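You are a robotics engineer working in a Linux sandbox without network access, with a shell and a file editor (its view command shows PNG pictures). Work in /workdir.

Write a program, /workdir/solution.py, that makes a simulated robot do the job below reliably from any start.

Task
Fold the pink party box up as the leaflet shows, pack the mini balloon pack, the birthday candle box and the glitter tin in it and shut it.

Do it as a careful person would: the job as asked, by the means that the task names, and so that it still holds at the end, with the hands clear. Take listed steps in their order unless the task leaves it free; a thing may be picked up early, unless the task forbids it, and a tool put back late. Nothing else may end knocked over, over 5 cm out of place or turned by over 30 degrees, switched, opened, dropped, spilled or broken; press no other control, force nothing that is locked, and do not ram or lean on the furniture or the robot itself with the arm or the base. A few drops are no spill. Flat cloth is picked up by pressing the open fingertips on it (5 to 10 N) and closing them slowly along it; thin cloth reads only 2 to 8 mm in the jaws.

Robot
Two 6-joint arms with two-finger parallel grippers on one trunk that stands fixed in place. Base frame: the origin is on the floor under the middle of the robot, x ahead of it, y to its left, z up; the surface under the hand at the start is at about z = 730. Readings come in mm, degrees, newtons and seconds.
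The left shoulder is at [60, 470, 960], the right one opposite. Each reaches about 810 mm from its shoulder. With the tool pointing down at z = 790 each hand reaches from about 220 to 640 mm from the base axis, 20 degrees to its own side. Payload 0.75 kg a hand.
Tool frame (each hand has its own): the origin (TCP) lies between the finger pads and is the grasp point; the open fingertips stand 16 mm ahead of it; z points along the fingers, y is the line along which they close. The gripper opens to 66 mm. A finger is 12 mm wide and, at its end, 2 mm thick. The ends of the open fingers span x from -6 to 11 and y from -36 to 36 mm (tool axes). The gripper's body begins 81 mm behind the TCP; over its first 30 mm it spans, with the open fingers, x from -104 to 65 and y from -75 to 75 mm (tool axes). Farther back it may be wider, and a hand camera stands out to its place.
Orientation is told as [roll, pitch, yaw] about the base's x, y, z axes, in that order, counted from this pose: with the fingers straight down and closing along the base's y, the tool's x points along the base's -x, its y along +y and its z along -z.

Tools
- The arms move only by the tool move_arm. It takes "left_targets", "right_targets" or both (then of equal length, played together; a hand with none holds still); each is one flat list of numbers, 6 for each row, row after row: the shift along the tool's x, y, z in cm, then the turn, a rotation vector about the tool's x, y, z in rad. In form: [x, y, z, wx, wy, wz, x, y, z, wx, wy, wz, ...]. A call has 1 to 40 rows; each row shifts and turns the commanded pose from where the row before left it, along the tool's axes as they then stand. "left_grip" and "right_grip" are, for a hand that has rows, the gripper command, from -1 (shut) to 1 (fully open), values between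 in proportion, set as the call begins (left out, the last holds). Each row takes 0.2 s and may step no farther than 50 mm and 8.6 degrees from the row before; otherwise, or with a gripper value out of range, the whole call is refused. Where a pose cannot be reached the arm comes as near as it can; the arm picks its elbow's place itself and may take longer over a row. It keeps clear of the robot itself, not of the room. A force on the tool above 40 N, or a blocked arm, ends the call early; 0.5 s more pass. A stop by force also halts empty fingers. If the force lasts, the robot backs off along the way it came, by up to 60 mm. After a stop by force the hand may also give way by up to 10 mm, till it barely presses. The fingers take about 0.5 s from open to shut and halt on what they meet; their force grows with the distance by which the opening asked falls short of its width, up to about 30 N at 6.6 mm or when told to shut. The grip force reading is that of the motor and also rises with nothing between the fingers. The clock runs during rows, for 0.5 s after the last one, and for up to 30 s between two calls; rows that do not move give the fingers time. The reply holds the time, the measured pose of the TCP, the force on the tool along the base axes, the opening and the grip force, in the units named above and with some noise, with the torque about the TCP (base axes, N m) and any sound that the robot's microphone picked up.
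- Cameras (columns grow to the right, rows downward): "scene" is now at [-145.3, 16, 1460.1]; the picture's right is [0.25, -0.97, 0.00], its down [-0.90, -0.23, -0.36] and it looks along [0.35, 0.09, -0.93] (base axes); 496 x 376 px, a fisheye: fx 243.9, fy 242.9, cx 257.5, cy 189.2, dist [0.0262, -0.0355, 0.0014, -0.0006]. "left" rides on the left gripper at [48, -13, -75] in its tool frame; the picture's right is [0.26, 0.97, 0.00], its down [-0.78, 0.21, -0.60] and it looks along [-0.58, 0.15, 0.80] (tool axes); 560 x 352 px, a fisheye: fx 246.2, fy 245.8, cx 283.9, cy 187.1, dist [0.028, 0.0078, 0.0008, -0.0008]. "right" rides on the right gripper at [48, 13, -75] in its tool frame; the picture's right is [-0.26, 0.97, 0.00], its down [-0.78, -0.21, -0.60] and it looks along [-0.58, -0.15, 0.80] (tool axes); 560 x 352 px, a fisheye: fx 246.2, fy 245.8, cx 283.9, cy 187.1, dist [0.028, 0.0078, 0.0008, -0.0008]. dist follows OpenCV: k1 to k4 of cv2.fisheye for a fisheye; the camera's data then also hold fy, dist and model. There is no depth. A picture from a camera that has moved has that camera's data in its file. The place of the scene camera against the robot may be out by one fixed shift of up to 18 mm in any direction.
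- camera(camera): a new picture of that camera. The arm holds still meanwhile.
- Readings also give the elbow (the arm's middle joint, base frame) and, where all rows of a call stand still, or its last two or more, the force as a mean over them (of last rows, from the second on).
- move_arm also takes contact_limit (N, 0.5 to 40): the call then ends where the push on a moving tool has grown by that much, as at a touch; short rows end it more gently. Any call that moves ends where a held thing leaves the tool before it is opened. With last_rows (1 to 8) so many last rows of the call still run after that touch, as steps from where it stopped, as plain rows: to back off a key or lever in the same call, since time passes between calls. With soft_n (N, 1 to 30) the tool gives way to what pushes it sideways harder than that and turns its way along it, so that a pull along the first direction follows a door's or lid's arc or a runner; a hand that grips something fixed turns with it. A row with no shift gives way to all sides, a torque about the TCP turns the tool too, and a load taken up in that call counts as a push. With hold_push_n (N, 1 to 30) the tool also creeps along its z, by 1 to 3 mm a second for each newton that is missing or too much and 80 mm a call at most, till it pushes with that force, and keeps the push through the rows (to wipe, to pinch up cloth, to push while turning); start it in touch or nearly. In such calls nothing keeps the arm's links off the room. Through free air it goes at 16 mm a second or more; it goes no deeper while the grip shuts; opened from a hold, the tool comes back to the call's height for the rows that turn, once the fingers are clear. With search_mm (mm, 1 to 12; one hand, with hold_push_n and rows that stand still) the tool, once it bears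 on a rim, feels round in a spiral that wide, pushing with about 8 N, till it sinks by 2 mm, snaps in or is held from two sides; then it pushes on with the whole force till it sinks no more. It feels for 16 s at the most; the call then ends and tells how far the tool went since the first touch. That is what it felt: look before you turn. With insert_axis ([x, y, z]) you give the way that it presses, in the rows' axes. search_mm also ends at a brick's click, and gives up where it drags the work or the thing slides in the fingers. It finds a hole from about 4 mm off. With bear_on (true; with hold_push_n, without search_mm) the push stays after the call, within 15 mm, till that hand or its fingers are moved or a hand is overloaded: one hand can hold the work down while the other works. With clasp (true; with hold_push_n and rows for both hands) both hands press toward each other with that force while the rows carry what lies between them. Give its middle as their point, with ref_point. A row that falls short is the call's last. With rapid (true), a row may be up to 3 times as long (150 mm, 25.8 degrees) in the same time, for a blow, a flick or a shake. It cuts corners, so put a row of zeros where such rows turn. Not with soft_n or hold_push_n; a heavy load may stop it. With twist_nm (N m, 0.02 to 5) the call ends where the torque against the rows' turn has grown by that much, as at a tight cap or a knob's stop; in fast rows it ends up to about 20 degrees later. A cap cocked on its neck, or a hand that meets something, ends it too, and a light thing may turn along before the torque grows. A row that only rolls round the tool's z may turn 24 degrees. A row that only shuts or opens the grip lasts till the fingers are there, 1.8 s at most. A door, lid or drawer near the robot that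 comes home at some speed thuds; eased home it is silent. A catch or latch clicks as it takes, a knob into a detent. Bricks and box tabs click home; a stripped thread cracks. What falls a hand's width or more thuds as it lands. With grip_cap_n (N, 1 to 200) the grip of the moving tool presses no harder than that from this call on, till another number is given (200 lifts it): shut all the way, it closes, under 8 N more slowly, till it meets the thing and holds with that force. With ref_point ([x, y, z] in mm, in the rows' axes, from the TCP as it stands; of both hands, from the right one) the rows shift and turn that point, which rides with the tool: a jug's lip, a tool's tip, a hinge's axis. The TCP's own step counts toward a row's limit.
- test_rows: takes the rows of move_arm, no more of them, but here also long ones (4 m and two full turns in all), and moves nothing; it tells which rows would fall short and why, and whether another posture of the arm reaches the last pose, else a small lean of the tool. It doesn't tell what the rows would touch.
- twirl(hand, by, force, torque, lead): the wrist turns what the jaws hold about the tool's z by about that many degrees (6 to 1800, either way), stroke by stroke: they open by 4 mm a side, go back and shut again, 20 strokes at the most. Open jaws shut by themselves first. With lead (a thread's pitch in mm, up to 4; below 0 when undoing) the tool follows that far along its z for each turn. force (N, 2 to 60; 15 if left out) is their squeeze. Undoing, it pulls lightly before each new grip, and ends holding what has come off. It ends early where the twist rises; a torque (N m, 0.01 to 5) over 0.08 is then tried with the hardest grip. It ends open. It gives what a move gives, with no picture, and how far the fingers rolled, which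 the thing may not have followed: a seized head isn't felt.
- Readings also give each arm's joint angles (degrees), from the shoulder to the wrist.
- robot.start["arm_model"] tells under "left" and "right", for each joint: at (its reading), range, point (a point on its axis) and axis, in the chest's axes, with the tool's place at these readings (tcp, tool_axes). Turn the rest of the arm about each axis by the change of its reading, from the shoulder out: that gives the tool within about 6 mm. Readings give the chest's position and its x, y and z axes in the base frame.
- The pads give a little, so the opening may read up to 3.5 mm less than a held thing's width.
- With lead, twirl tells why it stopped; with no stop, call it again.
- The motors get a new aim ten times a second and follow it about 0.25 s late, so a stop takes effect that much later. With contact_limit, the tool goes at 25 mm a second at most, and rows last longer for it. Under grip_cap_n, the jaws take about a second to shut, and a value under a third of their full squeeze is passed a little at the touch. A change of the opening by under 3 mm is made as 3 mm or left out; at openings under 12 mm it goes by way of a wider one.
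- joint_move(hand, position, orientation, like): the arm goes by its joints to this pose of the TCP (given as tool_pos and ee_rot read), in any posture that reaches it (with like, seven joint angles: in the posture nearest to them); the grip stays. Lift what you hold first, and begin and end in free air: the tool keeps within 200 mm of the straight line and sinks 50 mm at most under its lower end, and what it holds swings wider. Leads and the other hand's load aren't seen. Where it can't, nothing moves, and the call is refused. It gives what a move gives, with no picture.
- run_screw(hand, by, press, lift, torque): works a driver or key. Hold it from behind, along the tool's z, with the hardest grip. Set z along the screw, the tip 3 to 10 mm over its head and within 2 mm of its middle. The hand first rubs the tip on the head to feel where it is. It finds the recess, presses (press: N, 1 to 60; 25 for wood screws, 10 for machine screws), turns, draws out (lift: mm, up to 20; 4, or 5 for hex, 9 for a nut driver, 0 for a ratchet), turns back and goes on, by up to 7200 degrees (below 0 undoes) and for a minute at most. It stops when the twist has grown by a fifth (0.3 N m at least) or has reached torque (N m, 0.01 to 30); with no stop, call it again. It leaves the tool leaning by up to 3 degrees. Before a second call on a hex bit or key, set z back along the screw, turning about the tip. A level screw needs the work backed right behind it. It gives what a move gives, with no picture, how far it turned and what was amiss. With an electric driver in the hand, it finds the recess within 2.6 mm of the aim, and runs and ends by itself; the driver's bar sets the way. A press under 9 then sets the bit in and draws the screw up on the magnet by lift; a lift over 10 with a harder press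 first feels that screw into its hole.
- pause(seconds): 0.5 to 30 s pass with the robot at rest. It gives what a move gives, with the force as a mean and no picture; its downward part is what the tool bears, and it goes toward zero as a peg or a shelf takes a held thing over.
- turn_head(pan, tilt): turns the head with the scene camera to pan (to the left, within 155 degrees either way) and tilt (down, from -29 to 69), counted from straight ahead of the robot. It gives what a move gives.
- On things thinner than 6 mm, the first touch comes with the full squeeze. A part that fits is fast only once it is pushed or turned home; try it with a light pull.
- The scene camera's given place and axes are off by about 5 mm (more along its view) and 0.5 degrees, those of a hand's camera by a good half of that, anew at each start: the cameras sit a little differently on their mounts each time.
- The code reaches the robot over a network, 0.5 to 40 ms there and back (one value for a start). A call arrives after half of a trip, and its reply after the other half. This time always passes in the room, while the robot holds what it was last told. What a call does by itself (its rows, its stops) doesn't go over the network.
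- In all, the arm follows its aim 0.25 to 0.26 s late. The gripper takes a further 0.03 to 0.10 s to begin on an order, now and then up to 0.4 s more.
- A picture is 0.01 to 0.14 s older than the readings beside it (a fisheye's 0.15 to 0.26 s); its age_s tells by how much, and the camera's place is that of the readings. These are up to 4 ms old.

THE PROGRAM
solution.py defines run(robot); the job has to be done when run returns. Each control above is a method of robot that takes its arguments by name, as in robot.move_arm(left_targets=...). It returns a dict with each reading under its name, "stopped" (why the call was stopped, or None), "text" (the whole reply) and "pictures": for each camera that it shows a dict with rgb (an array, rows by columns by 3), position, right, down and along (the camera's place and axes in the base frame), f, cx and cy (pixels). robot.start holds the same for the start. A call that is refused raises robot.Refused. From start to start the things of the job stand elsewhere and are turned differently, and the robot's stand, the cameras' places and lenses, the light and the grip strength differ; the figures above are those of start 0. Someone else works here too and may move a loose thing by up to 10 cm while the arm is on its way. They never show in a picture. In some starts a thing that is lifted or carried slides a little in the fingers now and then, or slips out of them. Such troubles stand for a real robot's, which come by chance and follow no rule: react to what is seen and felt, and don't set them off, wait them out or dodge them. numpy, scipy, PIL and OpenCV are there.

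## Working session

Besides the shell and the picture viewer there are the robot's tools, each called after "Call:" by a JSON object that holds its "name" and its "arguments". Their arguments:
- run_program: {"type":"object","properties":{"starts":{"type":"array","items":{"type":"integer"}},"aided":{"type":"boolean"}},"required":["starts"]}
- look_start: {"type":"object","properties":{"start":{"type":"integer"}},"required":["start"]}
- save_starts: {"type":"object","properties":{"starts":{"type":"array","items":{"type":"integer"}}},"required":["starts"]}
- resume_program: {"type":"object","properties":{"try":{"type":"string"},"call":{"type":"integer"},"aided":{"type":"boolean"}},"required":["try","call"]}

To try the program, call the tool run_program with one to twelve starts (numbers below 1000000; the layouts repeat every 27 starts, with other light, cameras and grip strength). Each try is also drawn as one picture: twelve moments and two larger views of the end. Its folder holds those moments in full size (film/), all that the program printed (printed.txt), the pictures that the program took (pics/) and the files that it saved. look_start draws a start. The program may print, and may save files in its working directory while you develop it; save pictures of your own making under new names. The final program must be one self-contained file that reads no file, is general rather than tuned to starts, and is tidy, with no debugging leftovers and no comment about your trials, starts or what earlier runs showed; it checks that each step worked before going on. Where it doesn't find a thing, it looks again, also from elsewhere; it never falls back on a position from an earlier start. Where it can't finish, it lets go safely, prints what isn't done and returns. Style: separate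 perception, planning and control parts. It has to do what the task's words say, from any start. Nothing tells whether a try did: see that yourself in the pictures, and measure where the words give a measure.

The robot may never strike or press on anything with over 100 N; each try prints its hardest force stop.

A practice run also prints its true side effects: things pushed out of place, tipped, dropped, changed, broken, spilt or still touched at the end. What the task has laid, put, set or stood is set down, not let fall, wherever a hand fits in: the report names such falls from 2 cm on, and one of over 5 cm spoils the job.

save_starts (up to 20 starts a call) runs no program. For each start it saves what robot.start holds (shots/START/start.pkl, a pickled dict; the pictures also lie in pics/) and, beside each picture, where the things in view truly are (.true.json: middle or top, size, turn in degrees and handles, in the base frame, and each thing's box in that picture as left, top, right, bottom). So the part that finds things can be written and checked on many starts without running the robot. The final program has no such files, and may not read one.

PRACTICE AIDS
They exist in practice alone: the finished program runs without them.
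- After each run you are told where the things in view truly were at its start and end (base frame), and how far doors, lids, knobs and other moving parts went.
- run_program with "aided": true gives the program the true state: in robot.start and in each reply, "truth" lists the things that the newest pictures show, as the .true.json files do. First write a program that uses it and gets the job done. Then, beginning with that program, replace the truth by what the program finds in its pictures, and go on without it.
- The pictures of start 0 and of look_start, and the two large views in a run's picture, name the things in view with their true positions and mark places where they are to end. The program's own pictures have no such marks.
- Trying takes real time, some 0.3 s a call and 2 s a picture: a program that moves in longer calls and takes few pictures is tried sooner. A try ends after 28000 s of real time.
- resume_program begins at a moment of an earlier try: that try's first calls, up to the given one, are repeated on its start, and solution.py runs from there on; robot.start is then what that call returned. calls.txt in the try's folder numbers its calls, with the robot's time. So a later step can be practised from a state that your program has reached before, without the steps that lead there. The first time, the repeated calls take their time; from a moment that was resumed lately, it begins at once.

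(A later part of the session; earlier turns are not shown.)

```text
truly, parts that move: pink party box back wall turns from 90 (shut) to 0 (open) degrees: -0 at the start, -0.1 to 135.3 on the way, 91.3 at the end; pink party box right inner wall turns from 90 (shut) to 0 (open) degrees: -0 at the start, -3.3 to 110 on the way, 92.7 at the end; pink party box lid turns from 90 (shut) to 0 (open) degrees: -0 at the start, -1.1 to 91.3 on the way, 91.3 at the end; pink party box left back ear turns from 90 (shut) to 0 (open) degrees: 0 at the start, -1.2 to 142.9 on the way, 89.5 at the end; pink party box left lid wing turns from 90 (shut) to 0 (open) degrees: 0 at the start, -4.6 to 162.1 on the way, 96.3 at the end; pink party box right wall top turns from 90 (shut) to 0 (open) degrees: -0 at the start, -3.2 to 99.4 on the way, 86.5 at the end; pink party box right back ear turns from 90 (shut) to 0 (open) degrees: 0 at the start, -1 to 137.4 on the way, 89.7 at the end; pink party box right lid wing turns from 90 (shut) to 0 (open) degrees: 0 at the start, -2.8 to 156.3 on the way, 92.7 at the end
The box is folded, packed and shut.

start 238: the program ran to its end; ended at 831 s after 526 calls; force stops 0; side effects: none; picture: runs/119_start238/film.png
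truly, at the start (base frame, mm): pink party box middle [265.0, 278.0, 731.0], turned -126.0 degrees; mini balloon pack middle [436.0, -194.0, 747.0], turned -116.0 degrees; pink party box inside top [268.0, 275.0, 733.0], turned -126.0 degrees; birthday candle box middle [289.0, -108.0, 747.0], turned -123.0 degrees; glitter tin middle [363.0, -151.0, 747.0], turned -120.0 degrees; goods board middle [363.0, -151.0, 734.0], turned -120.0 degrees; pink party box left back ear middle [388.0, 314.0, 731.0], turned to 0.0 degrees (shut 90.0, open 0.0); pink party box left lid wing middle [446.0, 259.0, 731.0], turned to 0.0 degrees (shut 90.0, open 0.0); pink party box back wall middle [329.0, 231.0, 731.0], turned to -0.0 degrees (shut 90.0, open 0.0); pink party box left outer wall middle [331.0, 367.0, 731.0], turned to -0.0 degrees (shut 90.0, open 0.0); pink party box left wall top middle [349.0, 392.0, 731.0], turned to -0.0 degrees (shut 90.0, open 0.0); pink party box lid middle [391.0, 185.0, 731.0], turned to -0.0 degrees (shut 90.0, open 0.0); pink party box right lid wing middle [337.0, 111.0, 731.0], turned to 0.0 degrees (shut 90.0, open 0.0); pink party box left inner wall middle [367.0, 416.0, 731.0], turned to -0.0 degrees (shut 90.0, open 0.0); pink party box tuck flap middle [451.0, 141.0, 731.0], turned to -0.0 degrees (shut 90.0, open 0.0); pink party box left front ear middle [263.0, 406.0, 731.0], turned to -0.0 degrees (shut 90.0, open 0.0)
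truly, at the end (base frame, mm): pink party box inside top [320.0, 108.0, 733.0], turned -90.0 degrees; goods board middle [363.0, -151.0, 734.0], turned -120.0 degrees; pink party box right wall top middle [316.0, 28.0, 787.0], turned to 87.6 degrees (shut 90.0, open 0.0); pink party box right outer wall middle [316.0, 24.0, 759.0], turned to 89.5 degrees (shut 90.0, open 0.0); pink party box right inner wall middle [316.0, 31.0, 760.0], turned to 91.6 degrees (shut 90.0, open 0.0); pink party box right lid wing middle [316.0, 38.0, 765.0], turned to 96.2 degrees (shut 90.0, open 0.0); pink party box left wall top middle [317.0, 188.0, 787.0], turned to 86.6 degrees (shut 90.0, open 0.0); pink party box left outer wall middle [317.0, 191.0, 759.0], turned to 89.5 degrees (shut 90.0, open 0.0); pink party box lid middle [317.0, 108.0, 784.0], turned to 91.3 degrees (shut 90.0, open 0.0); pink party box left inner wall middle [317.0, 184.0, 760.0], turned to 92.6 degrees (shut 90.0, open 0.0); pink party box left front ear middle [287.0, 188.0, 758.0], turned to 89.4 degrees (shut 90.0, open 0.0); pink party box back wall middle [367.0, 108.0, 759.0], turned to 91.3 degrees (shut 90.0, open 0.0); pink party box tuck flap middle [267.0, 108.0, 758.0], turned to 88.3 degrees (shut 90.0, open 0.0); pink party box front wall middle [264.0, 108.0, 759.0], turned to 89.2 degrees (shut 90.0, open 0.0); link plug middle [618.0, -14.0, 738.0], turned 166.0 degrees; link lead middle [640.0, -147.0, 733.0]
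truly, parts that move: pink party box left back ear turns from 90 (shut) to 0 (open) degrees: 0 at the start, -1.8 to 144.7 on the way, 89.5 at the end; pink party box left lid wing turns from 90 (shut) to 0 (open) degrees: 0 at the start, -1.7 to 160.8 on the way, 95.6 at the end; pink party box back wall turns from 90 (shut) to 0 (open) degrees: -0 at the start, -0.2 to 135.9 on the way, 91.3 at the end; pink party box left outer wall turns from 90 (shut) to 0 (open) degrees: -0 at the start, -0.1 to 90.5 on the way, 89.5 at the end; pink party box left wall top turns from 90 (shut) to 0 (open) degrees: -0 at the start, -0 to 99.2 on the way, 86.6 at the end; pink party box lid turns from 90 (shut) to 0 (open) degrees: -0 at the start, -1.4 to 91.3 on the way, 91.3 at the end; pink party box right lid wing turns from 90 (shut) to 0 (open) degrees: 0 at the start, -1.2 to 161.9 on the way, 96.2 at the end; pink party box left inner wall turns from 90 (shut) to 0 (open) degrees: -0 at the start, -2.6 to 109.9 on the way, 92.6 at the end
The box is folded, packed and shut.

start 239: the program ran to its end; ended at 822 s after 525 calls; force stops 0; side effects: none; picture: runs/119_start239/film.png
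truly, at the start (base frame, mm): pink party box middle [388.0, 224.0, 731.0], turned -97.0 degrees; mini balloon pack middle [413.0, -243.0, 747.0], turned 177.0 degrees; pink party box inside top [392.0, 224.0, 733.0], turned -97.0 degrees; birthday candle box middle [432.0, -75.0, 747.0], turned 170.0 degrees; glitter tin middle [423.0, -159.0, 747.0], turned 173.0 degrees; pink party box right outer wall middle [375.0, 114.0, 731.0], turned to -0.0 degrees (shut 90.0, open 0.0); goods board middle [423.0, -159.0, 734.0], turned 173.0 degrees; pink party box right wall top middle [372.0, 84.0, 731.0], turned to -0.0 degrees (shut 90.0, open 0.0); pink party box right back ear middle [454.0, 114.0, 731.0], turned to 0.0 degrees (shut 90.0, open 0.0); pink party box right front ear middle [299.0, 132.0, 731.0], turned to -0.0 degrees (shut 90.0, open 0.0); pink party box back wall middle [467.0, 215.0, 731.0], turned to -0.0 degrees (shut 90.0, open 0.0); pink party box front wall middle [310.0, 234.0, 731.0], turned to 0.0 degrees (shut 90.0, open 0.0); pink party box right inner wall middle [368.0, 54.0, 731.0], turned to -0.0 degrees (shut 90.0, open 0.0); pink party box right lid wing middle [534.0, 115.0, 731.0], turned to 0.0 degrees (shut 90.0, open 0.0); pink party box lid middle [544.0, 206.0, 731.0], turned to -0.0 degrees (shut 90.0, open 0.0); pink party box left outer wall middle [401.0, 335.0, 731.0], turned to -0.0 degrees (shut 90.0, open 0.0)
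truly, at the end (base frame, mm): pink party box inside top [321.0, 106.0, 733.0], turned -88.0 degrees; pink party box right wall top middle [319.0, 26.0, 787.0], turned to 81.1 degrees (shut 90.0, open 0.0); goods board middle [423.0, -159.0, 734.0], turned 174.0 degrees; pink party box right outer wall middle [319.0, 22.0, 759.0], turned to 89.6 degrees (shut 90.0, open 0.0); pink party box right inner wall middle [319.0, 29.0, 761.0], turned to 98.1 degrees (shut 90.0, open 0.0); pink party box right lid wing middle [319.0, 35.0, 764.0], turned to 94.1 degrees (shut 90.0, open 0.0); pink party box left wall top middle [314.0, 186.0, 787.0], turned to 83.1 degrees (shut 90.0, open 0.0); pink party box left outer wall middle [314.0, 189.0, 759.0], turned to 89.5 degrees (shut 90.0, open 0.0); pink party box left inner wall middle [314.0, 182.0, 761.0], turned to 96.1 degrees (shut 90.0, open 0.0); pink party box left front ear middle [285.0, 185.0, 758.0], turned to 89.4 degrees (shut 90.0, open 0.0); pink party box lid middle [317.0, 106.0, 784.0], turned to 91.5 degrees (shut 90.0, open 0.0); pink party box back wall middle [367.0, 107.0, 759.0], turned to 91.1 degrees (shut 90.0, open 0.0); pink party box front wall middle [265.0, 104.0, 759.0], turned to 89.3 degrees (shut 90.0, open 0.0); pink party box tuck flap middle [268.0, 104.0, 758.0], turned to 88.0 degrees (shut 90.0, open 0.0)
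truly, parts that move: pink party box right outer wall turns from 90 (shut) to 0 (open) degrees: -0 at the start, -5.3 to 90.4 on the way, 89.6 at the end; pink party box right wall top turns from 90 (shut) to 0 (open) degrees: -0 at the start, -5.1 to 99.5 on the way, 81.1 at the end; pink party box right back ear turns from 90 (shut) to 0 (open) degrees: 0 at the start, 0 to 138.2 on the way, 89.5 at the end; pink party box right front ear turns from 90 (shut) to 0 (open) degrees: -0 at the start, -4.4 to 135.8 on the way, 89.4 at the end; pink party box back wall turns from 90 (shut) to 0 (open) degrees: -0 at the start, -0.1 to 134.1 on the way, 91.1 at the end; pink party box front wall turns from 90 (shut) to 0 (open) degrees: 0 at the start, 0 to 138 on the way, 89.3 at the end; pink party box right inner wall turns from 90 (shut) to 0 (open) degrees: -0 at the start, -3.2 to 111.6 on the way, 98.1 at the end; pink party box right lid wing turns from 90 (shut) to 0 (open) degrees: 0 at the start, -2.5 to 158.7 on the way, 94.1 at the end
The box is folded, packed and shut.

start 240: the program ran to its end; ended at 834 s after 531 calls; force stops 0; side effects: none; picture: runs/119_start240/film.png
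truly, at the start (base frame, mm): pink party box middle [316.0, 146.0, 731.0], turned -112.0 degrees; mini balloon pack middle [453.0, -152.0, 747.0], turned -93.0 degrees; pink party box inside top [319.0, 145.0, 733.0], turned -112.0 degrees; birthday candle box middle [284.0, -131.0, 747.0], turned -100.0 degrees; glitter tin middle [368.0, -142.0, 747.0], turned -97.0 degrees; pink party box back wall middle [389.0, 116.0, 731.0], turned to -0.0 degrees (shut 90.0, open 0.0); pink party box left back ear middle [426.0, 211.0, 731.0], turned to 0.0 degrees (shut 90.0, open 0.0); pink party box left outer wall middle [358.0, 249.0, 731.0], turned to -0.0 degrees (shut 90.0, open 0.0); pink party box left wall top middle [370.0, 277.0, 731.0], turned to -0.0 degrees (shut 90.0, open 0.0); pink party box left lid wing middle [496.0, 171.0, 731.0], turned to 0.0 degrees (shut 90.0, open 0.0); pink party box lid middle [460.0, 87.0, 731.0], turned to -0.0 degrees (shut 90.0, open 0.0); pink party box left inner wall middle [381.0, 305.0, 731.0], turned to -0.0 degrees (shut 90.0, open 0.0); pink party box front wall middle [243.0, 176.0, 731.0], turned to 0.0 degrees (shut 90.0, open 0.0); pink party box left front ear middle [283.0, 270.0, 731.0], turned to -0.0 degrees (shut 90.0, open 0.0); pink party box right back ear middle [348.0, 22.0, 731.0], turned to 0.0 degrees (shut 90.0, open 0.0); pink party box right outer wall middle [273.0, 44.0, 731.0], turned to -0.0 degrees (shut 90.0, open 0.0)
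truly, at the end (base frame, mm): pink party box inside top [324.0, 108.0, 733.0], turned -90.0 degrees; goods board middle [368.0, -142.0, 734.0], turned -97.0 degrees; pink party box right wall top middle [320.0, 28.0, 787.0], turned to 81.7 degrees (shut 90.0, open 0.0); pink party box right outer wall middle [320.0, 24.0, 759.0], turned to 89.5 degrees (shut 90.0, open 0.0); pink party box right inner wall middle [320.0, 31.0, 761.0], turned to 97.5 degrees (shut 90.0, open 0.0); pink party box right lid wing middle [321.0, 38.0, 764.0], turned to 95.1 degrees (shut 90.0, open 0.0); pink party box left wall top middle [321.0, 188.0, 787.0], turned to 82.9 degrees (shut 90.0, open 0.0); pink party box left outer wall middle [321.0, 191.0, 759.0], turned to 89.5 degrees (shut 90.0, open 0.0); pink party box left inner wall middle [321.0, 184.0, 761.0], turned to 96.2 degrees (shut 90.0, open 0.0); pink party box left front ear middle [292.0, 188.0, 758.0], turned to 89.4 degrees (shut 90.0, open 0.0); pink party box lid middle [321.0, 108.0, 784.0], turned to 91.5 degrees (shut 90.0, open 0.0); pink party box back wall middle [371.0, 107.0, 759.0], turned to 91.1 degrees (shut 90.0, open 0.0); pink party box tuck flap middle [272.0, 108.0, 758.0], turned to 88.0 degrees (shut 90.0, open 0.0); pink party box front wall middle [269.0, 108.0, 759.0], turned to 89.3 degrees (shut 90.0, open 0.0); box leaflet middle [637.0, 587.0, 863.0], turned -77.0 degrees; link lead middle [640.0, -147.0, 733.0]
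truly, parts that move: pink party box back wall turns from 90 (shut) to 0 (open) degrees: -0 at the start, -0.2 to 135.2 on the way, 91.1 at the end; pink party box left back ear turns from 90 (shut) to 0 (open) degrees: 0 at the start, -2.3 to 141.7 on the way, 89.4 at the end; pink party box left outer wall turns from 90 (shut) to 0 (open) degrees: -0 at the start, -0.2 to 90.5 on the way, 89.5 at the end; pink party box left wall top turns from 90 (shut) to 0 (open) degrees: -0 at the start, -0.4 to 99.2 on the way, 82.9 at the end; pink party box left lid wing turns from 90 (shut) to 0 (open) degrees: 0 at the start, -3.2 to 160.2 on the way, 95.1 at the end; pink party box lid turns from 90 (shut) to 0 (open) degrees: -0 at the start, -1.1 to 91.5 on the way, 91.5 at the end; pink party box left inner wall turns from 90 (shut) to 0 (open) degrees: -0 at the start, -1.9 to 109.4 on the way, 96.2 at the end; pink party box front wall turns from 90 (shut) to 0 (open) degrees: 0 at the start, 0 to 138.2 on the way, 89.3 at the end
The box is folded, packed and shut.

start 241: the program ran to its end; ended at 828 s after 518 calls; force stops 0; side effects: none; picture: runs/119_start241/film.png
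truly, at the start (base frame, mm): pink party box middle [442.0, 234.0, 731.0], turned -59.0 degrees; mini balloon pack middle [536.0, -141.0, 747.0], turned -93.0 degrees; pink party box inside top [445.0, 236.0, 733.0], turned -59.0 degrees; birthday candle box middle [368.0, -120.0, 747.0], turned -100.0 degrees; glitter tin middle [452.0, -131.0, 747.0], turned -97.0 degrees; goods board middle [452.0, -131.0, 734.0], turned -97.0 degrees; pink party box left outer wall middle [385.0, 329.0, 731.0], turned to -0.0 degrees (shut 90.0, open 0.0); pink party box back wall middle [510.0, 275.0, 731.0], turned to -0.0 degrees (shut 90.0, open 0.0); pink party box front wall middle [375.0, 194.0, 731.0], turned to 0.0 degrees (shut 90.0, open 0.0); pink party box left back ear middle [456.0, 362.0, 731.0], turned to 0.0 degrees (shut 90.0, open 0.0); pink party box left front ear middle [323.0, 282.0, 731.0], turned to -0.0 degrees (shut 90.0, open 0.0); pink party box left wall top middle [369.0, 356.0, 731.0], turned to -0.0 degrees (shut 90.0, open 0.0); pink party box left inner wall middle [353.0, 382.0, 731.0], turned to -0.0 degrees (shut 90.0, open 0.0); pink party box right outer wall middle [499.0, 139.0, 731.0], turned to -0.0 degrees (shut 90.0, open 0.0); pink party box right back ear middle [561.0, 187.0, 731.0], turned to 0.0 degrees (shut 90.0, open 0.0); pink party box lid middle [576.0, 315.0, 731.0], turned to -0.0 degrees (shut 90.0, open 0.0)
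truly, at the end (base frame, mm): pink party box inside top [325.0, 106.0, 733.0], turned -89.0 degrees; pink party box right wall top middle [322.0, 26.0, 787.0], turned to 82.5 degrees (shut 90.0, open 0.0); goods board middle [452.0, -131.0, 734.0], turned -97.0 degrees; pink party box right outer wall middle [323.0, 22.0, 759.0], turned to 89.5 degrees (shut 90.0, open 0.0); pink party box right lid wing middle [323.0, 34.0, 764.0], turned to 90.1 degrees (shut 90.0, open 0.0); pink party box right inner wall middle [322.0, 30.0, 761.0], turned to 96.7 degrees (shut 90.0, open 0.0); pink party box left wall top middle [319.0, 186.0, 787.0], turned to 81.6 degrees (shut 90.0, open 0.0); pink party box left outer wall middle [319.0, 189.0, 759.0], turned to 89.5 degrees (shut 90.0, open 0.0); pink party box left inner wall middle [319.0, 182.0, 761.0], turned to 97.6 degrees (shut 90.0, open 0.0); pink party box lid middle [321.0, 106.0, 784.0], turned to 91.1 degrees (shut 90.0, open 0.0); pink party box left front ear middle [290.0, 185.0, 758.0], turned to 89.4 degrees (shut 90.0, open 0.0); pink party box back wall middle [372.0, 107.0, 759.0], turned to 91.3 degrees (shut 90.0, open 0.0); pink party box tuck flap middle [272.0, 105.0, 758.0], turned to 88.4 degrees (shut 90.0, open 0.0); pink party box front wall middle [269.0, 105.0, 759.0], turned to 89.2 degrees (shut 90.0, open 0.0)
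truly, parts that move: pink party box left outer wall turns from 90 (shut) to 0 (open) degrees: -0 at the start, -0.1 to 90.5 on the way, 89.5 at the end; pink party box back wall turns from 90 (shut) to 0 (open) degrees: -0 at the start, -0.1 to 135 on the way, 91.3 at the end; pink party box front wall turns from 90 (shut) to 0 (open) degrees: 0 at the start, 0 to 138.4 on the way, 89.2 at the end; pink party box left back ear turns from 90 (shut) to 0 (open) degrees: 0 at the start, -2.8 to 142.2 on the way, 89.4 at the end; pink party box left front ear turns from 90 (shut) to 0 (open) degrees: -0 at the start, -5.1 to 139.6 on the way, 89.4 at the end; pink party box left wall top turns from 90 (shut) to 0 (open) degrees: -0 at the start, -0 to 98.9 on the way, 81.6 at the end; pink party box left inner wall turns from 90 (shut) to 0 (open) degrees: -0 at the start, -2.8 to 110.1 on the way, 97.6 at the end; pink party box right outer wall turns from 90 (shut) to 0 (open) degrees: -0 at the start, -6 to 90.5 on the way, 89.5 at the end
The box is folded, packed and shut.

start 242: the program ran to its end; ended at 820 s after 499 calls; force stops 0; side effects: none; picture: runs/119_start242/film.png
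truly, at the start (base frame, mm): pink party box middle [366.0, 224.0, 731.0], turned -82.0 degrees; mini balloon pack middle [538.0, -92.0, 747.0], turned -75.0 degrees; pink party box inside top [370.0, 225.0, 733.0], turned -82.0 degrees; birthday candle box middle [371.0, -126.0, 747.0], turned -82.0 degrees; glitter tin middle [455.0, -109.0, 747.0], turned -79.0 degrees; pink party box back wall middle [444.0, 236.0, 731.0], turned to -0.0 degrees (shut 90.0, open 0.0); pink party box left back ear middle [428.0, 337.0, 731.0], turned to 0.0 degrees (shut 90.0, open 0.0); pink party box lid middle [521.0, 247.0, 731.0], turned to -0.0 degrees (shut 90.0, open 0.0); pink party box left outer wall middle [350.0, 334.0, 731.0], turned to -0.0 degrees (shut 90.0, open 0.0); pink party box right back ear middle [457.0, 134.0, 731.0], turned to 0.0 degrees (shut 90.0, open 0.0); pink party box left lid wing middle [508.0, 338.0, 731.0], turned to 0.0 degrees (shut 90.0, open 0.0); pink party box left wall top middle [345.0, 365.0, 731.0], turned to -0.0 degrees (shut 90.0, open 0.0); pink party box front wall middle [288.0, 213.0, 731.0], turned to 0.0 degrees (shut 90.0, open 0.0); pink party box right outer wall middle [382.0, 115.0, 731.0], turned to -0.0 degrees (shut 90.0, open 0.0); pink party box right lid wing middle [535.0, 156.0, 731.0], turned to 0.0 degrees (shut 90.0, open 0.0); pink party box left front ear middle [274.0, 314.0, 731.0], turned to -0.0 degrees (shut 90.0, open 0.0)
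truly, at the end (base frame, mm): pink party box inside top [328.0, 108.0, 733.0], turned -90.0 degrees; pink party box right wall top middle [324.0, 28.0, 787.0], turned to 82.0 degrees (shut 90.0, open 0.0); goods board middle [455.0, -109.0, 734.0], turned -79.0 degrees; pink party box right outer wall middle [324.0, 25.0, 759.0], turned to 89.5 degrees (shut 90.0, open 0.0); pink party box right inner wall middle [324.0, 32.0, 761.0], turned to 97.2 degrees (shut 90.0, open 0.0); pink party box right lid wing middle [325.0, 38.0, 764.0], turned to 96.3 degrees (shut 90.0, open 0.0); pink party box left wall top middle [323.0, 188.0, 787.0], turned to 81.3 degrees (shut 90.0, open 0.0); pink party box left outer wall middle [323.0, 192.0, 759.0], turned to 89.5 degrees (shut 90.0, open 0.0); pink party box left inner wall middle [323.0, 185.0, 761.0], turned to 97.8 degrees (shut 90.0, open 0.0); pink party box left front ear middle [294.0, 188.0, 758.0], turned to 89.4 degrees (shut 90.0, open 0.0); pink party box lid middle [324.0, 108.0, 784.0], turned to 91.3 degrees (shut 90.0, open 0.0); pink party box back wall middle [375.0, 108.0, 759.0], turned to 91.3 degrees (shut 90.0, open 0.0); pink party box tuck flap middle [275.0, 108.0, 758.0], turned to 88.2 degrees (shut 90.0, open 0.0); pink party box front wall middle [272.0, 108.0, 759.0], turned to 89.2 degrees (shut 90.0, open 0.0)
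truly, parts that move: pink party box back wall turns from 90 (shut) to 0 (open) degrees: -0 at the start, -0.3 to 135.8 on the way, 91.3 at the end; pink party box left back ear turns from 90 (shut) to 0 (open) degrees: 0 at the start, -1.5 to 142.9 on the way, 89.4 at the end; pink party box lid turns from 90 (shut) to 0 (open) degrees: -0 at the start, -5.2 to 91.3 on the way, 91.3 at the end; pink party box left outer wall turns from 90 (shut) to 0 (open) degrees: -0 at the start, -0.2 to 90.5 on the way, 89.5 at the end; pink party box right back ear turns from 90 (shut) to 0 (open) degrees: 0 at the start, -1.4 to 138.8 on the way, 89.7 at the end; pink party box left lid wing turns from 90 (shut) to 0 (open) degrees: 0 at the start, -1.5 to 161.8 on the way, 96.1 at the end; pink party box left wall top turns from 90 (shut) to 0 (open) degrees: -0 at the start, -0 to 97.5 on the way, 81.3 at the end; pink party box front wall turns from 90 (shut) to 0 (open) degrees: 0 at the start, 0 to 138.1 on the way, 89.2 at the end
The box is folded, packed and shut.

start 243: the program ran to its end; ended at 825 s after 514 calls; force stops 0; side effects: none; picture: runs/119_start243/film.png
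truly, at the start (base frame, mm): pink party box middle [308.0, 209.0, 731.0], turned -98.0 degrees; mini balloon pack middle [395.0, -74.0, 747.0], turned -16.0 degrees; pink party box inside top [312.0, 209.0, 733.0], turned -98.0 degrees; birthday candle box middle [337.0, -234.0, 747.0], turned -23.0 degrees; glitter tin middle [366.0, -154.0, 747.0], turned -20.0 degrees; goods board middle [366.0, -154.0, 734.0], turned -20.0 degrees; pink party box right outer wall middle [293.0, 99.0, 731.0], turned to -0.0 degrees (shut 90.0, open 0.0); pink party box right back ear middle [371.0, 97.0, 731.0], turned to 0.0 degrees (shut 90.0, open 0.0); pink party box right wall top middle [289.0, 69.0, 731.0], turned to -0.0 degrees (shut 90.0, open 0.0); pink party box back wall middle [387.0, 198.0, 731.0], turned to -0.0 degrees (shut 90.0, open 0.0); pink party box right front ear middle [217.0, 118.0, 731.0], turned to -0.0 degrees (shut 90.0, open 0.0); pink party box right inner wall middle [285.0, 39.0, 731.0], turned to -0.0 degrees (shut 90.0, open 0.0); pink party box front wall middle [230.0, 220.0, 731.0], turned to 0.0 degrees (shut 90.0, open 0.0); pink party box right lid wing middle [451.0, 97.0, 731.0], turned to 0.0 degrees (shut 90.0, open 0.0); pink party box lid middle [463.0, 188.0, 731.0], turned to -0.0 degrees (shut 90.0, open 0.0); pink party box left back ear middle [399.0, 300.0, 731.0], turned to 0.0 degrees (shut 90.0, open 0.0)
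truly, at the end (base frame, mm): pink party box inside top [322.0, 108.0, 733.0], turned -89.0 degrees; goods board middle [366.0, -154.0, 734.0], turned -20.0 degrees; pink party box right wall top middle [320.0, 27.0, 787.0], turned to 85.0 degrees (shut 90.0, open 0.0); pink party box right outer wall middle [320.0, 24.0, 759.0], turned to 89.5 degrees (shut 90.0, open 0.0); pink party box right inner wall middle [320.0, 31.0, 760.0], turned to 94.2 degrees (shut 90.0, open 0.0); pink party box right lid wing middle [320.0, 37.0, 764.0], turned to 95.5 degrees (shut 90.0, open 0.0); pink party box left wall top middle [317.0, 188.0, 787.0], turned to 86.2 degrees (shut 90.0, open 0.0); pink party box left outer wall middle [317.0, 191.0, 759.0], turned to 89.5 degrees (shut 90.0, open 0.0); pink party box left inner wall middle [317.0, 184.0, 760.0], turned to 93.0 degrees (shut 90.0, open 0.0); pink party box lid middle [319.0, 108.0, 784.0], turned to 91.3 degrees (shut 90.0, open 0.0); pink party box left front ear middle [288.0, 187.0, 758.0], turned to 89.4 degrees (shut 90.0, open 0.0); pink party box back wall middle [369.0, 108.0, 759.0], turned to 91.3 degrees (shut 90.0, open 0.0); pink party box front wall middle [267.0, 107.0, 759.0], turned to 89.1 degrees (shut 90.0, open 0.0); pink party box tuck flap middle [270.0, 107.0, 758.0], turned to 88.3 degrees (shut 90.0, open 0.0); box leaflet middle [637.0, 585.0, 863.0], turned -98.0 degrees; link lead middle [640.0, -147.0, 733.0]
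truly, parts that move: pink party box right outer wall turns from 90 (shut) to 0 (open) degrees: -0 at the start, -7.2 to 90.5 on the way, 89.5 at the end; pink party box right back ear turns from 90 (shut) to 0 (open) degrees: 0 at the start, -1.4 to 138.8 on the way, 89.4 at the end; pink party box right wall top turns from 90 (shut) to 0 (open) degrees: -0 at the start, -1.3 to 99.5 on the way, 85 at the end; pink party box back wall turns from 90 (shut) to 0 (open) degrees: -0 at the start, -0.2 to 136.1 on the way, 91.3 at the end; pink party box right front ear turns from 90 (shut) to 0 (open) degrees: -0 at the start, -5.3 to 134.9 on the way, 89.4 at the end; pink party box right inner wall turns from 90 (shut) to 0 (open) degrees: -0 at the start, -3.3 to 103.6 on the way, 94.2 at the end; pink party box front wall turns from 90 (shut) to 0 (open) degrees: 0 at the start, 0 to 138.6 on the way, 89.1 at the end; pink party box right lid wing turns from 90 (shut) to 0 (open) degrees: 0 at the start, -0.8 to 161.2 on the way, 95.5 at the end
The box is folded, packed and shut.

start 244: the program ran to its end; ended at 810 s after 514 calls; force stops 0; side effects: none; picture: runs/119_start244/film.png
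truly, at the start (base frame, mm): pink party box middle [309.0, 226.0, 731.0], turned -98.0 degrees; mini balloon pack middle [439.0, -95.0, 747.0], turned -37.0 degrees; pink party box inside top [313.0, 226.0, 733.0], turned -98.0 degrees; birthday candle box middle [329.0, -225.0, 747.0], turned -44.0 degrees; glitter tin middle [384.0, -160.0, 747.0], turned -41.0 degrees; pink party box back wall middle [388.0, 215.0, 731.0], turned to -0.0 degrees (shut 90.0, open 0.0); pink party box lid middle [464.0, 205.0, 731.0], turned to -0.0 degrees (shut 90.0, open 0.0); pink party box left lid wing middle [478.0, 296.0, 731.0], turned to 0.0 degrees (shut 90.0, open 0.0); pink party box left back ear middle [400.0, 317.0, 731.0], turned to 0.0 degrees (shut 90.0, open 0.0); goods board middle [384.0, -160.0, 734.0], turned -41.0 degrees; pink party box tuck flap middle [537.0, 195.0, 731.0], turned to -0.0 degrees (shut 90.0, open 0.0); pink party box left outer wall middle [325.0, 336.0, 731.0], turned to -0.0 degrees (shut 90.0, open 0.0); pink party box right lid wing middle [452.0, 114.0, 731.0], turned to 0.0 degrees (shut 90.0, open 0.0); pink party box right back ear middle [372.0, 114.0, 731.0], turned to 0.0 degrees (shut 90.0, open 0.0); pink party box left wall top middle [329.0, 367.0, 731.0], turned to -0.0 degrees (shut 90.0, open 0.0); pink party box right inner wall middle [286.0, 56.0, 731.0], turned to -0.0 degrees (shut 90.0, open 0.0)
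truly, at the end (base frame, mm): pink party box inside top [321.0, 108.0, 733.0], turned -90.0 degrees; goods board middle [384.0, -160.0, 734.0], turned -41.0 degrees; pink party box right wall top middle [317.0, 27.0, 787.0], turned to 81.4 degrees (shut 90.0, open 0.0); pink party box right outer wall middle [317.0, 24.0, 759.0], turned to 89.5 degrees (shut 90.0, open 0.0); pink party box right inner wall middle [317.0, 31.0, 761.0], turned to 97.7 degrees (shut 90.0, open 0.0); pink party box right lid wing middle [318.0, 38.0, 764.0], turned to 95.7 degrees (shut 90.0, open 0.0); pink party box left wall top middle [317.0, 188.0, 787.0], turned to 82.6 degrees (shut 90.0, open 0.0); pink party box left outer wall middle [317.0, 191.0, 759.0], turned to 89.5 degrees (shut 90.0, open 0.0); pink party box left inner wall middle [317.0, 184.0, 761.0], turned to 96.6 degrees (shut 90.0, open 0.0); pink party box lid middle [318.0, 108.0, 784.0], turned to 91.3 degrees (shut 90.0, open 0.0); pink party box left front ear middle [288.0, 188.0, 758.0], turned to 89.4 degrees (shut 90.0, open 0.0); pink party box back wall middle [368.0, 108.0, 759.0], turned to 91.3 degrees (shut 90.0, open 0.0); pink party box tuck flap middle [269.0, 108.0, 758.0], turned to 88.3 degrees (shut 90.0, open 0.0); pink party box front wall middle [266.0, 108.0, 759.0], turned to 89.1 degrees (shut 90.0, open 0.0); box leaflet middle [645.0, 578.0, 863.0], turned -73.0 degrees; link plug middle [618.0, -14.0, 738.0], turned 166.0 degrees
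truly, parts that move: pink party box back wall turns from 90 (shut) to 0 (open) degrees: -0 at the start, -0.1 to 135.4 on the way, 91.3 at the end; pink party box lid turns from 90 (shut) to 0 (open) degrees: -0 at the start, -1.3 to 91.3 on the way, 91.3 at the end; pink party box left lid wing turns from 90 (shut) to 0 (open) degrees: 0 at the start, -1.5 to 163.8 on the way, 97.3 at the end; pink party box left back ear turns from 90 (shut) to 0 (open) degrees: 0 at the start, -1.3 to 141.9 on the way, 89.4 at the end; pink party box tuck flap turns from 90 (shut) to 0 (open) degrees: -0 at the start, -0 to 118.6 on the way, 88.3 at the end; pink party box left outer wall turns from 90 (shut) to 0 (open) degrees: -0 at the start, -0.2 to 90.5 on the way, 89.5 at the end; pink party box right lid wing turns from 90 (shut) to 0 (open) degrees: 0 at the start, -0.8 to 161.1 on the way, 95.7 at the end; pink party box right back ear turns from 90 (shut) to 0 (open) degrees: 0 at the start, -1.1 to 140.8 on the way, 89.7 at the end
The box is folded, packed and shut.

start 257: the program ran to its end; ended at 859 s after 535 calls; force stops 0; side effects: none; picture: runs/119_start257/film.png
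truly, at the start (base frame, mm): pink party box middle [437.0, 256.0, 731.0], turned -75.0 degrees; mini balloon pack middle [417.0, -91.0, 747.0], turned 102.0 degrees; pink party box inside top [441.0, 257.0, 733.0], turned -75.0 degrees; birthday candle box middle [585.0, -68.0, 747.0], turned 95.0 degrees; glitter tin middle [501.0, -80.0, 747.0], turned 98.0 degrees; goods board middle [501.0, -80.0, 734.0], turned 98.0 degrees; pink party box front wall middle [361.0, 236.0, 731.0], turned to 0.0 degrees (shut 90.0, open 0.0); pink party box left front ear middle [336.0, 335.0, 731.0], turned to -0.0 degrees (shut 90.0, open 0.0); pink party box right front ear middle [388.0, 137.0, 731.0], turned to -0.0 degrees (shut 90.0, open 0.0); pink party box left outer wall middle [408.0, 363.0, 731.0], turned to -0.0 degrees (shut 90.0, open 0.0); pink party box right outer wall middle [465.0, 149.0, 731.0], turned to -0.0 degrees (shut 90.0, open 0.0); pink party box left wall top middle [400.0, 393.0, 731.0], turned to -0.0 degrees (shut 90.0, open 0.0); pink party box back wall middle [513.0, 276.0, 731.0], turned to -0.0 degrees (shut 90.0, open 0.0); pink party box right wall top middle [473.0, 119.0, 731.0], turned to -0.0 degrees (shut 90.0, open 0.0); pink party box left inner wall middle [393.0, 422.0, 731.0], turned to -0.0 degrees (shut 90.0, open 0.0); pink party box left back ear middle [486.0, 375.0, 731.0], turned to 0.0 degrees (shut 90.0, open 0.0)
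truly, at the end (base frame, mm): pink party box inside top [372.0, 116.0, 733.0], turned -89.0 degrees; pink party box right wall top middle [369.0, 36.0, 787.0], turned to 87.4 degrees (shut 90.0, open 0.0); pink party box right outer wall middle [370.0, 32.0, 759.0], turned to 89.5 degrees (shut 90.0, open 0.0); pink party box right lid wing middle [370.0, 45.0, 764.0], turned to 92.9 degrees (shut 90.0, open 0.0); pink party box right inner wall middle [369.0, 40.0, 760.0], turned to 91.9 degrees (shut 90.0, open 0.0); pink party box left wall top middle [367.0, 196.0, 787.0], turned to 81.1 degrees (shut 90.0, open 0.0); goods board middle [501.0, -80.0, 734.0], turned 98.0 degrees; pink party box left outer wall middle [367.0, 199.0, 759.0], turned to 89.6 degrees (shut 90.0, open 0.0); pink party box left inner wall middle [367.0, 192.0, 761.0], turned to 98.0 degrees (shut 90.0, open 0.0); pink party box lid middle [369.0, 116.0, 784.0], turned to 91.5 degrees (shut 90.0, open 0.0); pink party box front wall middle [317.0, 115.0, 759.0], turned to 89.4 degrees (shut 90.0, open 0.0); pink party box tuck flap middle [320.0, 115.0, 758.0], turned to 88.0 degrees (shut 90.0, open 0.0); pink party box back wall middle [419.0, 117.0, 759.0], turned to 91.1 degrees (shut 90.0, open 0.0)
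truly, parts that move: pink party box front wall turns from 90 (shut) to 0 (open) degrees: 0 at the start, 0 to 138.4 on the way, 89.4 at the end; pink party box left front ear turns from 90 (shut) to 0 (open) degrees: -0 at the start, -5.1 to 138.6 on the way, 89.4 at the end; pink party box right front ear turns from 90 (shut) to 0 (open) degrees: -0 at the start, -5.1 to 136.2 on the way, 90 at the end; pink party box left outer wall turns from 90 (shut) to 0 (open) degrees: -0 at the start, -0.2 to 90.5 on the way, 89.6 at the end; pink party box right outer wall turns from 90 (shut) to 0 (open) degrees: -0 at the start, -6.4 to 90.5 on the way, 89.5 at the end; pink party box left wall top turns from 90 (shut) to 0 (open) degrees: -0 at the start, -0 to 98.3 on the way, 81.1 at the end; pink party box back wall turns from 90 (shut) to 0 (open) degrees: -0 at the start, -0.5 to 134.8 on the way, 91.1 at the end; pink party box right wall top turns from 90 (shut) to 0 (open) degrees: -0 at the start, -1.4 to 99.5 on the way, 87.4 at the end
The box is folded, packed and shut.

start 258: the program ran to its end; ended at 840 s after 531 calls; force stops 0; side effects: none; picture: runs/119_start258/film.png
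truly, at the start (base frame, mm): pink party box middle [342.0, 213.0, 731.0], turned -75.0 degrees; mini balloon pack middle [525.0, -195.0, 747.0], turned -121.0 degrees; pink party box inside top [346.0, 215.0, 733.0], turned -75.0 degrees; birthday candle box middle [387.0, -97.0, 747.0], turned -128.0 degrees; glitter tin middle [456.0, -146.0, 747.0], turned -125.0 degrees; goods board middle [456.0, -146.0, 734.0], turned -125.0 degrees; pink party box back wall middle [418.0, 234.0, 731.0], turned to -0.0 degrees (shut 90.0, open 0.0); pink party box left back ear middle [390.0, 332.0, 731.0], turned to 0.0 degrees (shut 90.0, open 0.0); pink party box lid middle [493.0, 254.0, 731.0], turned to -0.0 degrees (shut 90.0, open 0.0); pink party box left lid wing middle [470.0, 343.0, 731.0], turned to 0.0 degrees (shut 90.0, open 0.0); pink party box left outer wall middle [313.0, 321.0, 731.0], turned to -0.0 degrees (shut 90.0, open 0.0); pink party box left wall top middle [305.0, 350.0, 731.0], turned to -0.0 degrees (shut 90.0, open 0.0); pink party box right back ear middle [443.0, 135.0, 731.0], turned to 0.0 degrees (shut 90.0, open 0.0); pink party box right lid wing middle [517.0, 166.0, 731.0], turned to 0.0 degrees (shut 90.0, open 0.0); pink party box right inner wall middle [386.0, 48.0, 731.0], turned to -0.0 degrees (shut 90.0, open 0.0); pink party box front wall middle [266.0, 193.0, 731.0], turned to 0.0 degrees (shut 90.0, open 0.0)
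truly, at the end (base frame, mm): pink party box inside top [326.0, 104.0, 733.0], turned -89.0 degrees; pink party box right wall top middle [324.0, 24.0, 787.0], turned to 85.4 degrees (shut 90.0, open 0.0); goods board middle [456.0, -146.0, 734.0], turned -125.0 degrees; pink party box right outer wall middle [324.0, 20.0, 759.0], turned to 89.5 degrees (shut 90.0, open 0.0); pink party box right lid wing middle [325.0, 33.0, 764.0], turned to 92.8 degrees (shut 90.0, open 0.0); pink party box right inner wall middle [324.0, 28.0, 760.0], turned to 93.8 degrees (shut 90.0, open 0.0); pink party box left wall top middle [320.0, 184.0, 787.0], turned to 83.3 degrees (shut 90.0, open 0.0); pink party box left outer wall middle [320.0, 187.0, 759.0], turned to 89.5 degrees (shut 90.0, open 0.0); pink party box left inner wall middle [320.0, 180.0, 761.0], turned to 95.9 degrees (shut 90.0, open 0.0); pink party box left front ear middle [291.0, 183.0, 758.0], turned to 89.4 degrees (shut 90.0, open 0.0); pink party box lid middle [323.0, 104.0, 784.0], turned to 91.3 degrees (shut 90.0, open 0.0); pink party box back wall middle [373.0, 105.0, 759.0], turned to 91.3 degrees (shut 90.0, open 0.0); pink party box front wall middle [270.0, 103.0, 759.0], turned to 89.2 degrees (shut 90.0, open 0.0); pink party box tuck flap middle [273.0, 103.0, 758.0], turned to 88.2 degrees (shut 90.0, open 0.0)
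truly, parts that move: pink party box back wall turns from 90 (shut) to 0 (open) degrees: -0 at the start, -0.2 to 134.8 on the way, 91.3 at the end; pink party box left back ear turns from 90 (shut) to 0 (open) degrees: 0 at the start, -2.6 to 139 on the way, 89.4 at the end; pink party box lid turns from 90 (shut) to 0 (open) degrees: -0 at the start, -1.1 to 91.3 on the way, 91.3 at the end; pink party box left lid wing turns from 90 (shut) to 0 (open) degrees: 0 at the start, -4.7 to 161.9 on the way, 96.1 at the end; pink party box left outer wall turns from 90 (shut) to 0 (open) degrees: -0 at the start, -0.2 to 90.5 on the way, 89.5 at the end; pink party box left wall top turns from 90 (shut) to 0 (open) degrees: -0 at the start, -0 to 99.5 on the way, 83.3 at the end; pink party box right back ear turns from 90 (shut) to 0 (open) degrees: 0 at the start, -0.6 to 138.8 on the way, 89.4 at the end; pink party box right lid wing turns from 90 (shut) to 0 (open) degrees: 0 at the start, -0.8 to 156.7 on the way, 92.8 at the end
The box is folded, packed and shut.
```

```bash
cd /workdir; cat dev/inbox.py; python3 dev/inbox.py 119; python3 dev/balloon_sheet.py 119; ls -la v/inbox.png v/balloon104.png v/ends104.png
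```

```text
"""inbox.py RUN : for each start the right camera's pictures near the end of packing, and the run's last scene -> v/inbox_*.png"""
import sys,glob,os,re,cv2,numpy as np
rows=[]
for d in sorted(glob.glob('/workdir/runs/%s_start*'%sys.argv[1])):
    fs=sorted(glob.glob(d+'/pics/*.png'))
    def counts(f):
        im=cv2.imread(f).astype(np.float32); b,g,r=im.transpose(2,0,1); t=r+g+b+40
        return ((g-r>0.06*t)&(g-b>0.07*t)).sum()
    rights=[f for f in fs if f.endswith('right.png')]
    # the look into the box after the tin is the right picture that comes just before the first left picture after packing
    names=[os.path.basename(f) for f in fs]
    best=None
    run=0
    for i,n in enumerate(names):
        if 'left' in n:
            if run>=12: best=[f for f in fs[:i] if f.endswith('right.png')][-1]
            run=0
        else: run+=1
    a=cv2.imread(best); cv2.putText(a,d.split('_')[-1]+' '+os.path.basename(best),(5,20),0,.7,(255,255,255),2)
    rows.append(cv2.resize(a,None,fx=.8,fy=.8,interpolation=cv2.INTER_AREA))
while len(rows)%3: rows.append(0*rows[0])
cv2.imwrite('/workdir/v/inbox.png',np.vstack([np.hstack(rows[i:i+3]) for i in range(0,len(rows),3)]))
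-rw-r--r-- 1 agent agent 1721402 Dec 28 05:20 v/balloon104.png
-rw-r--r-- 1 agent agent 1528484 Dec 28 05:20 v/ends104.png
-rw-r--r-- 1 agent agent 2162892 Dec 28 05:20 v/inbox.png
```

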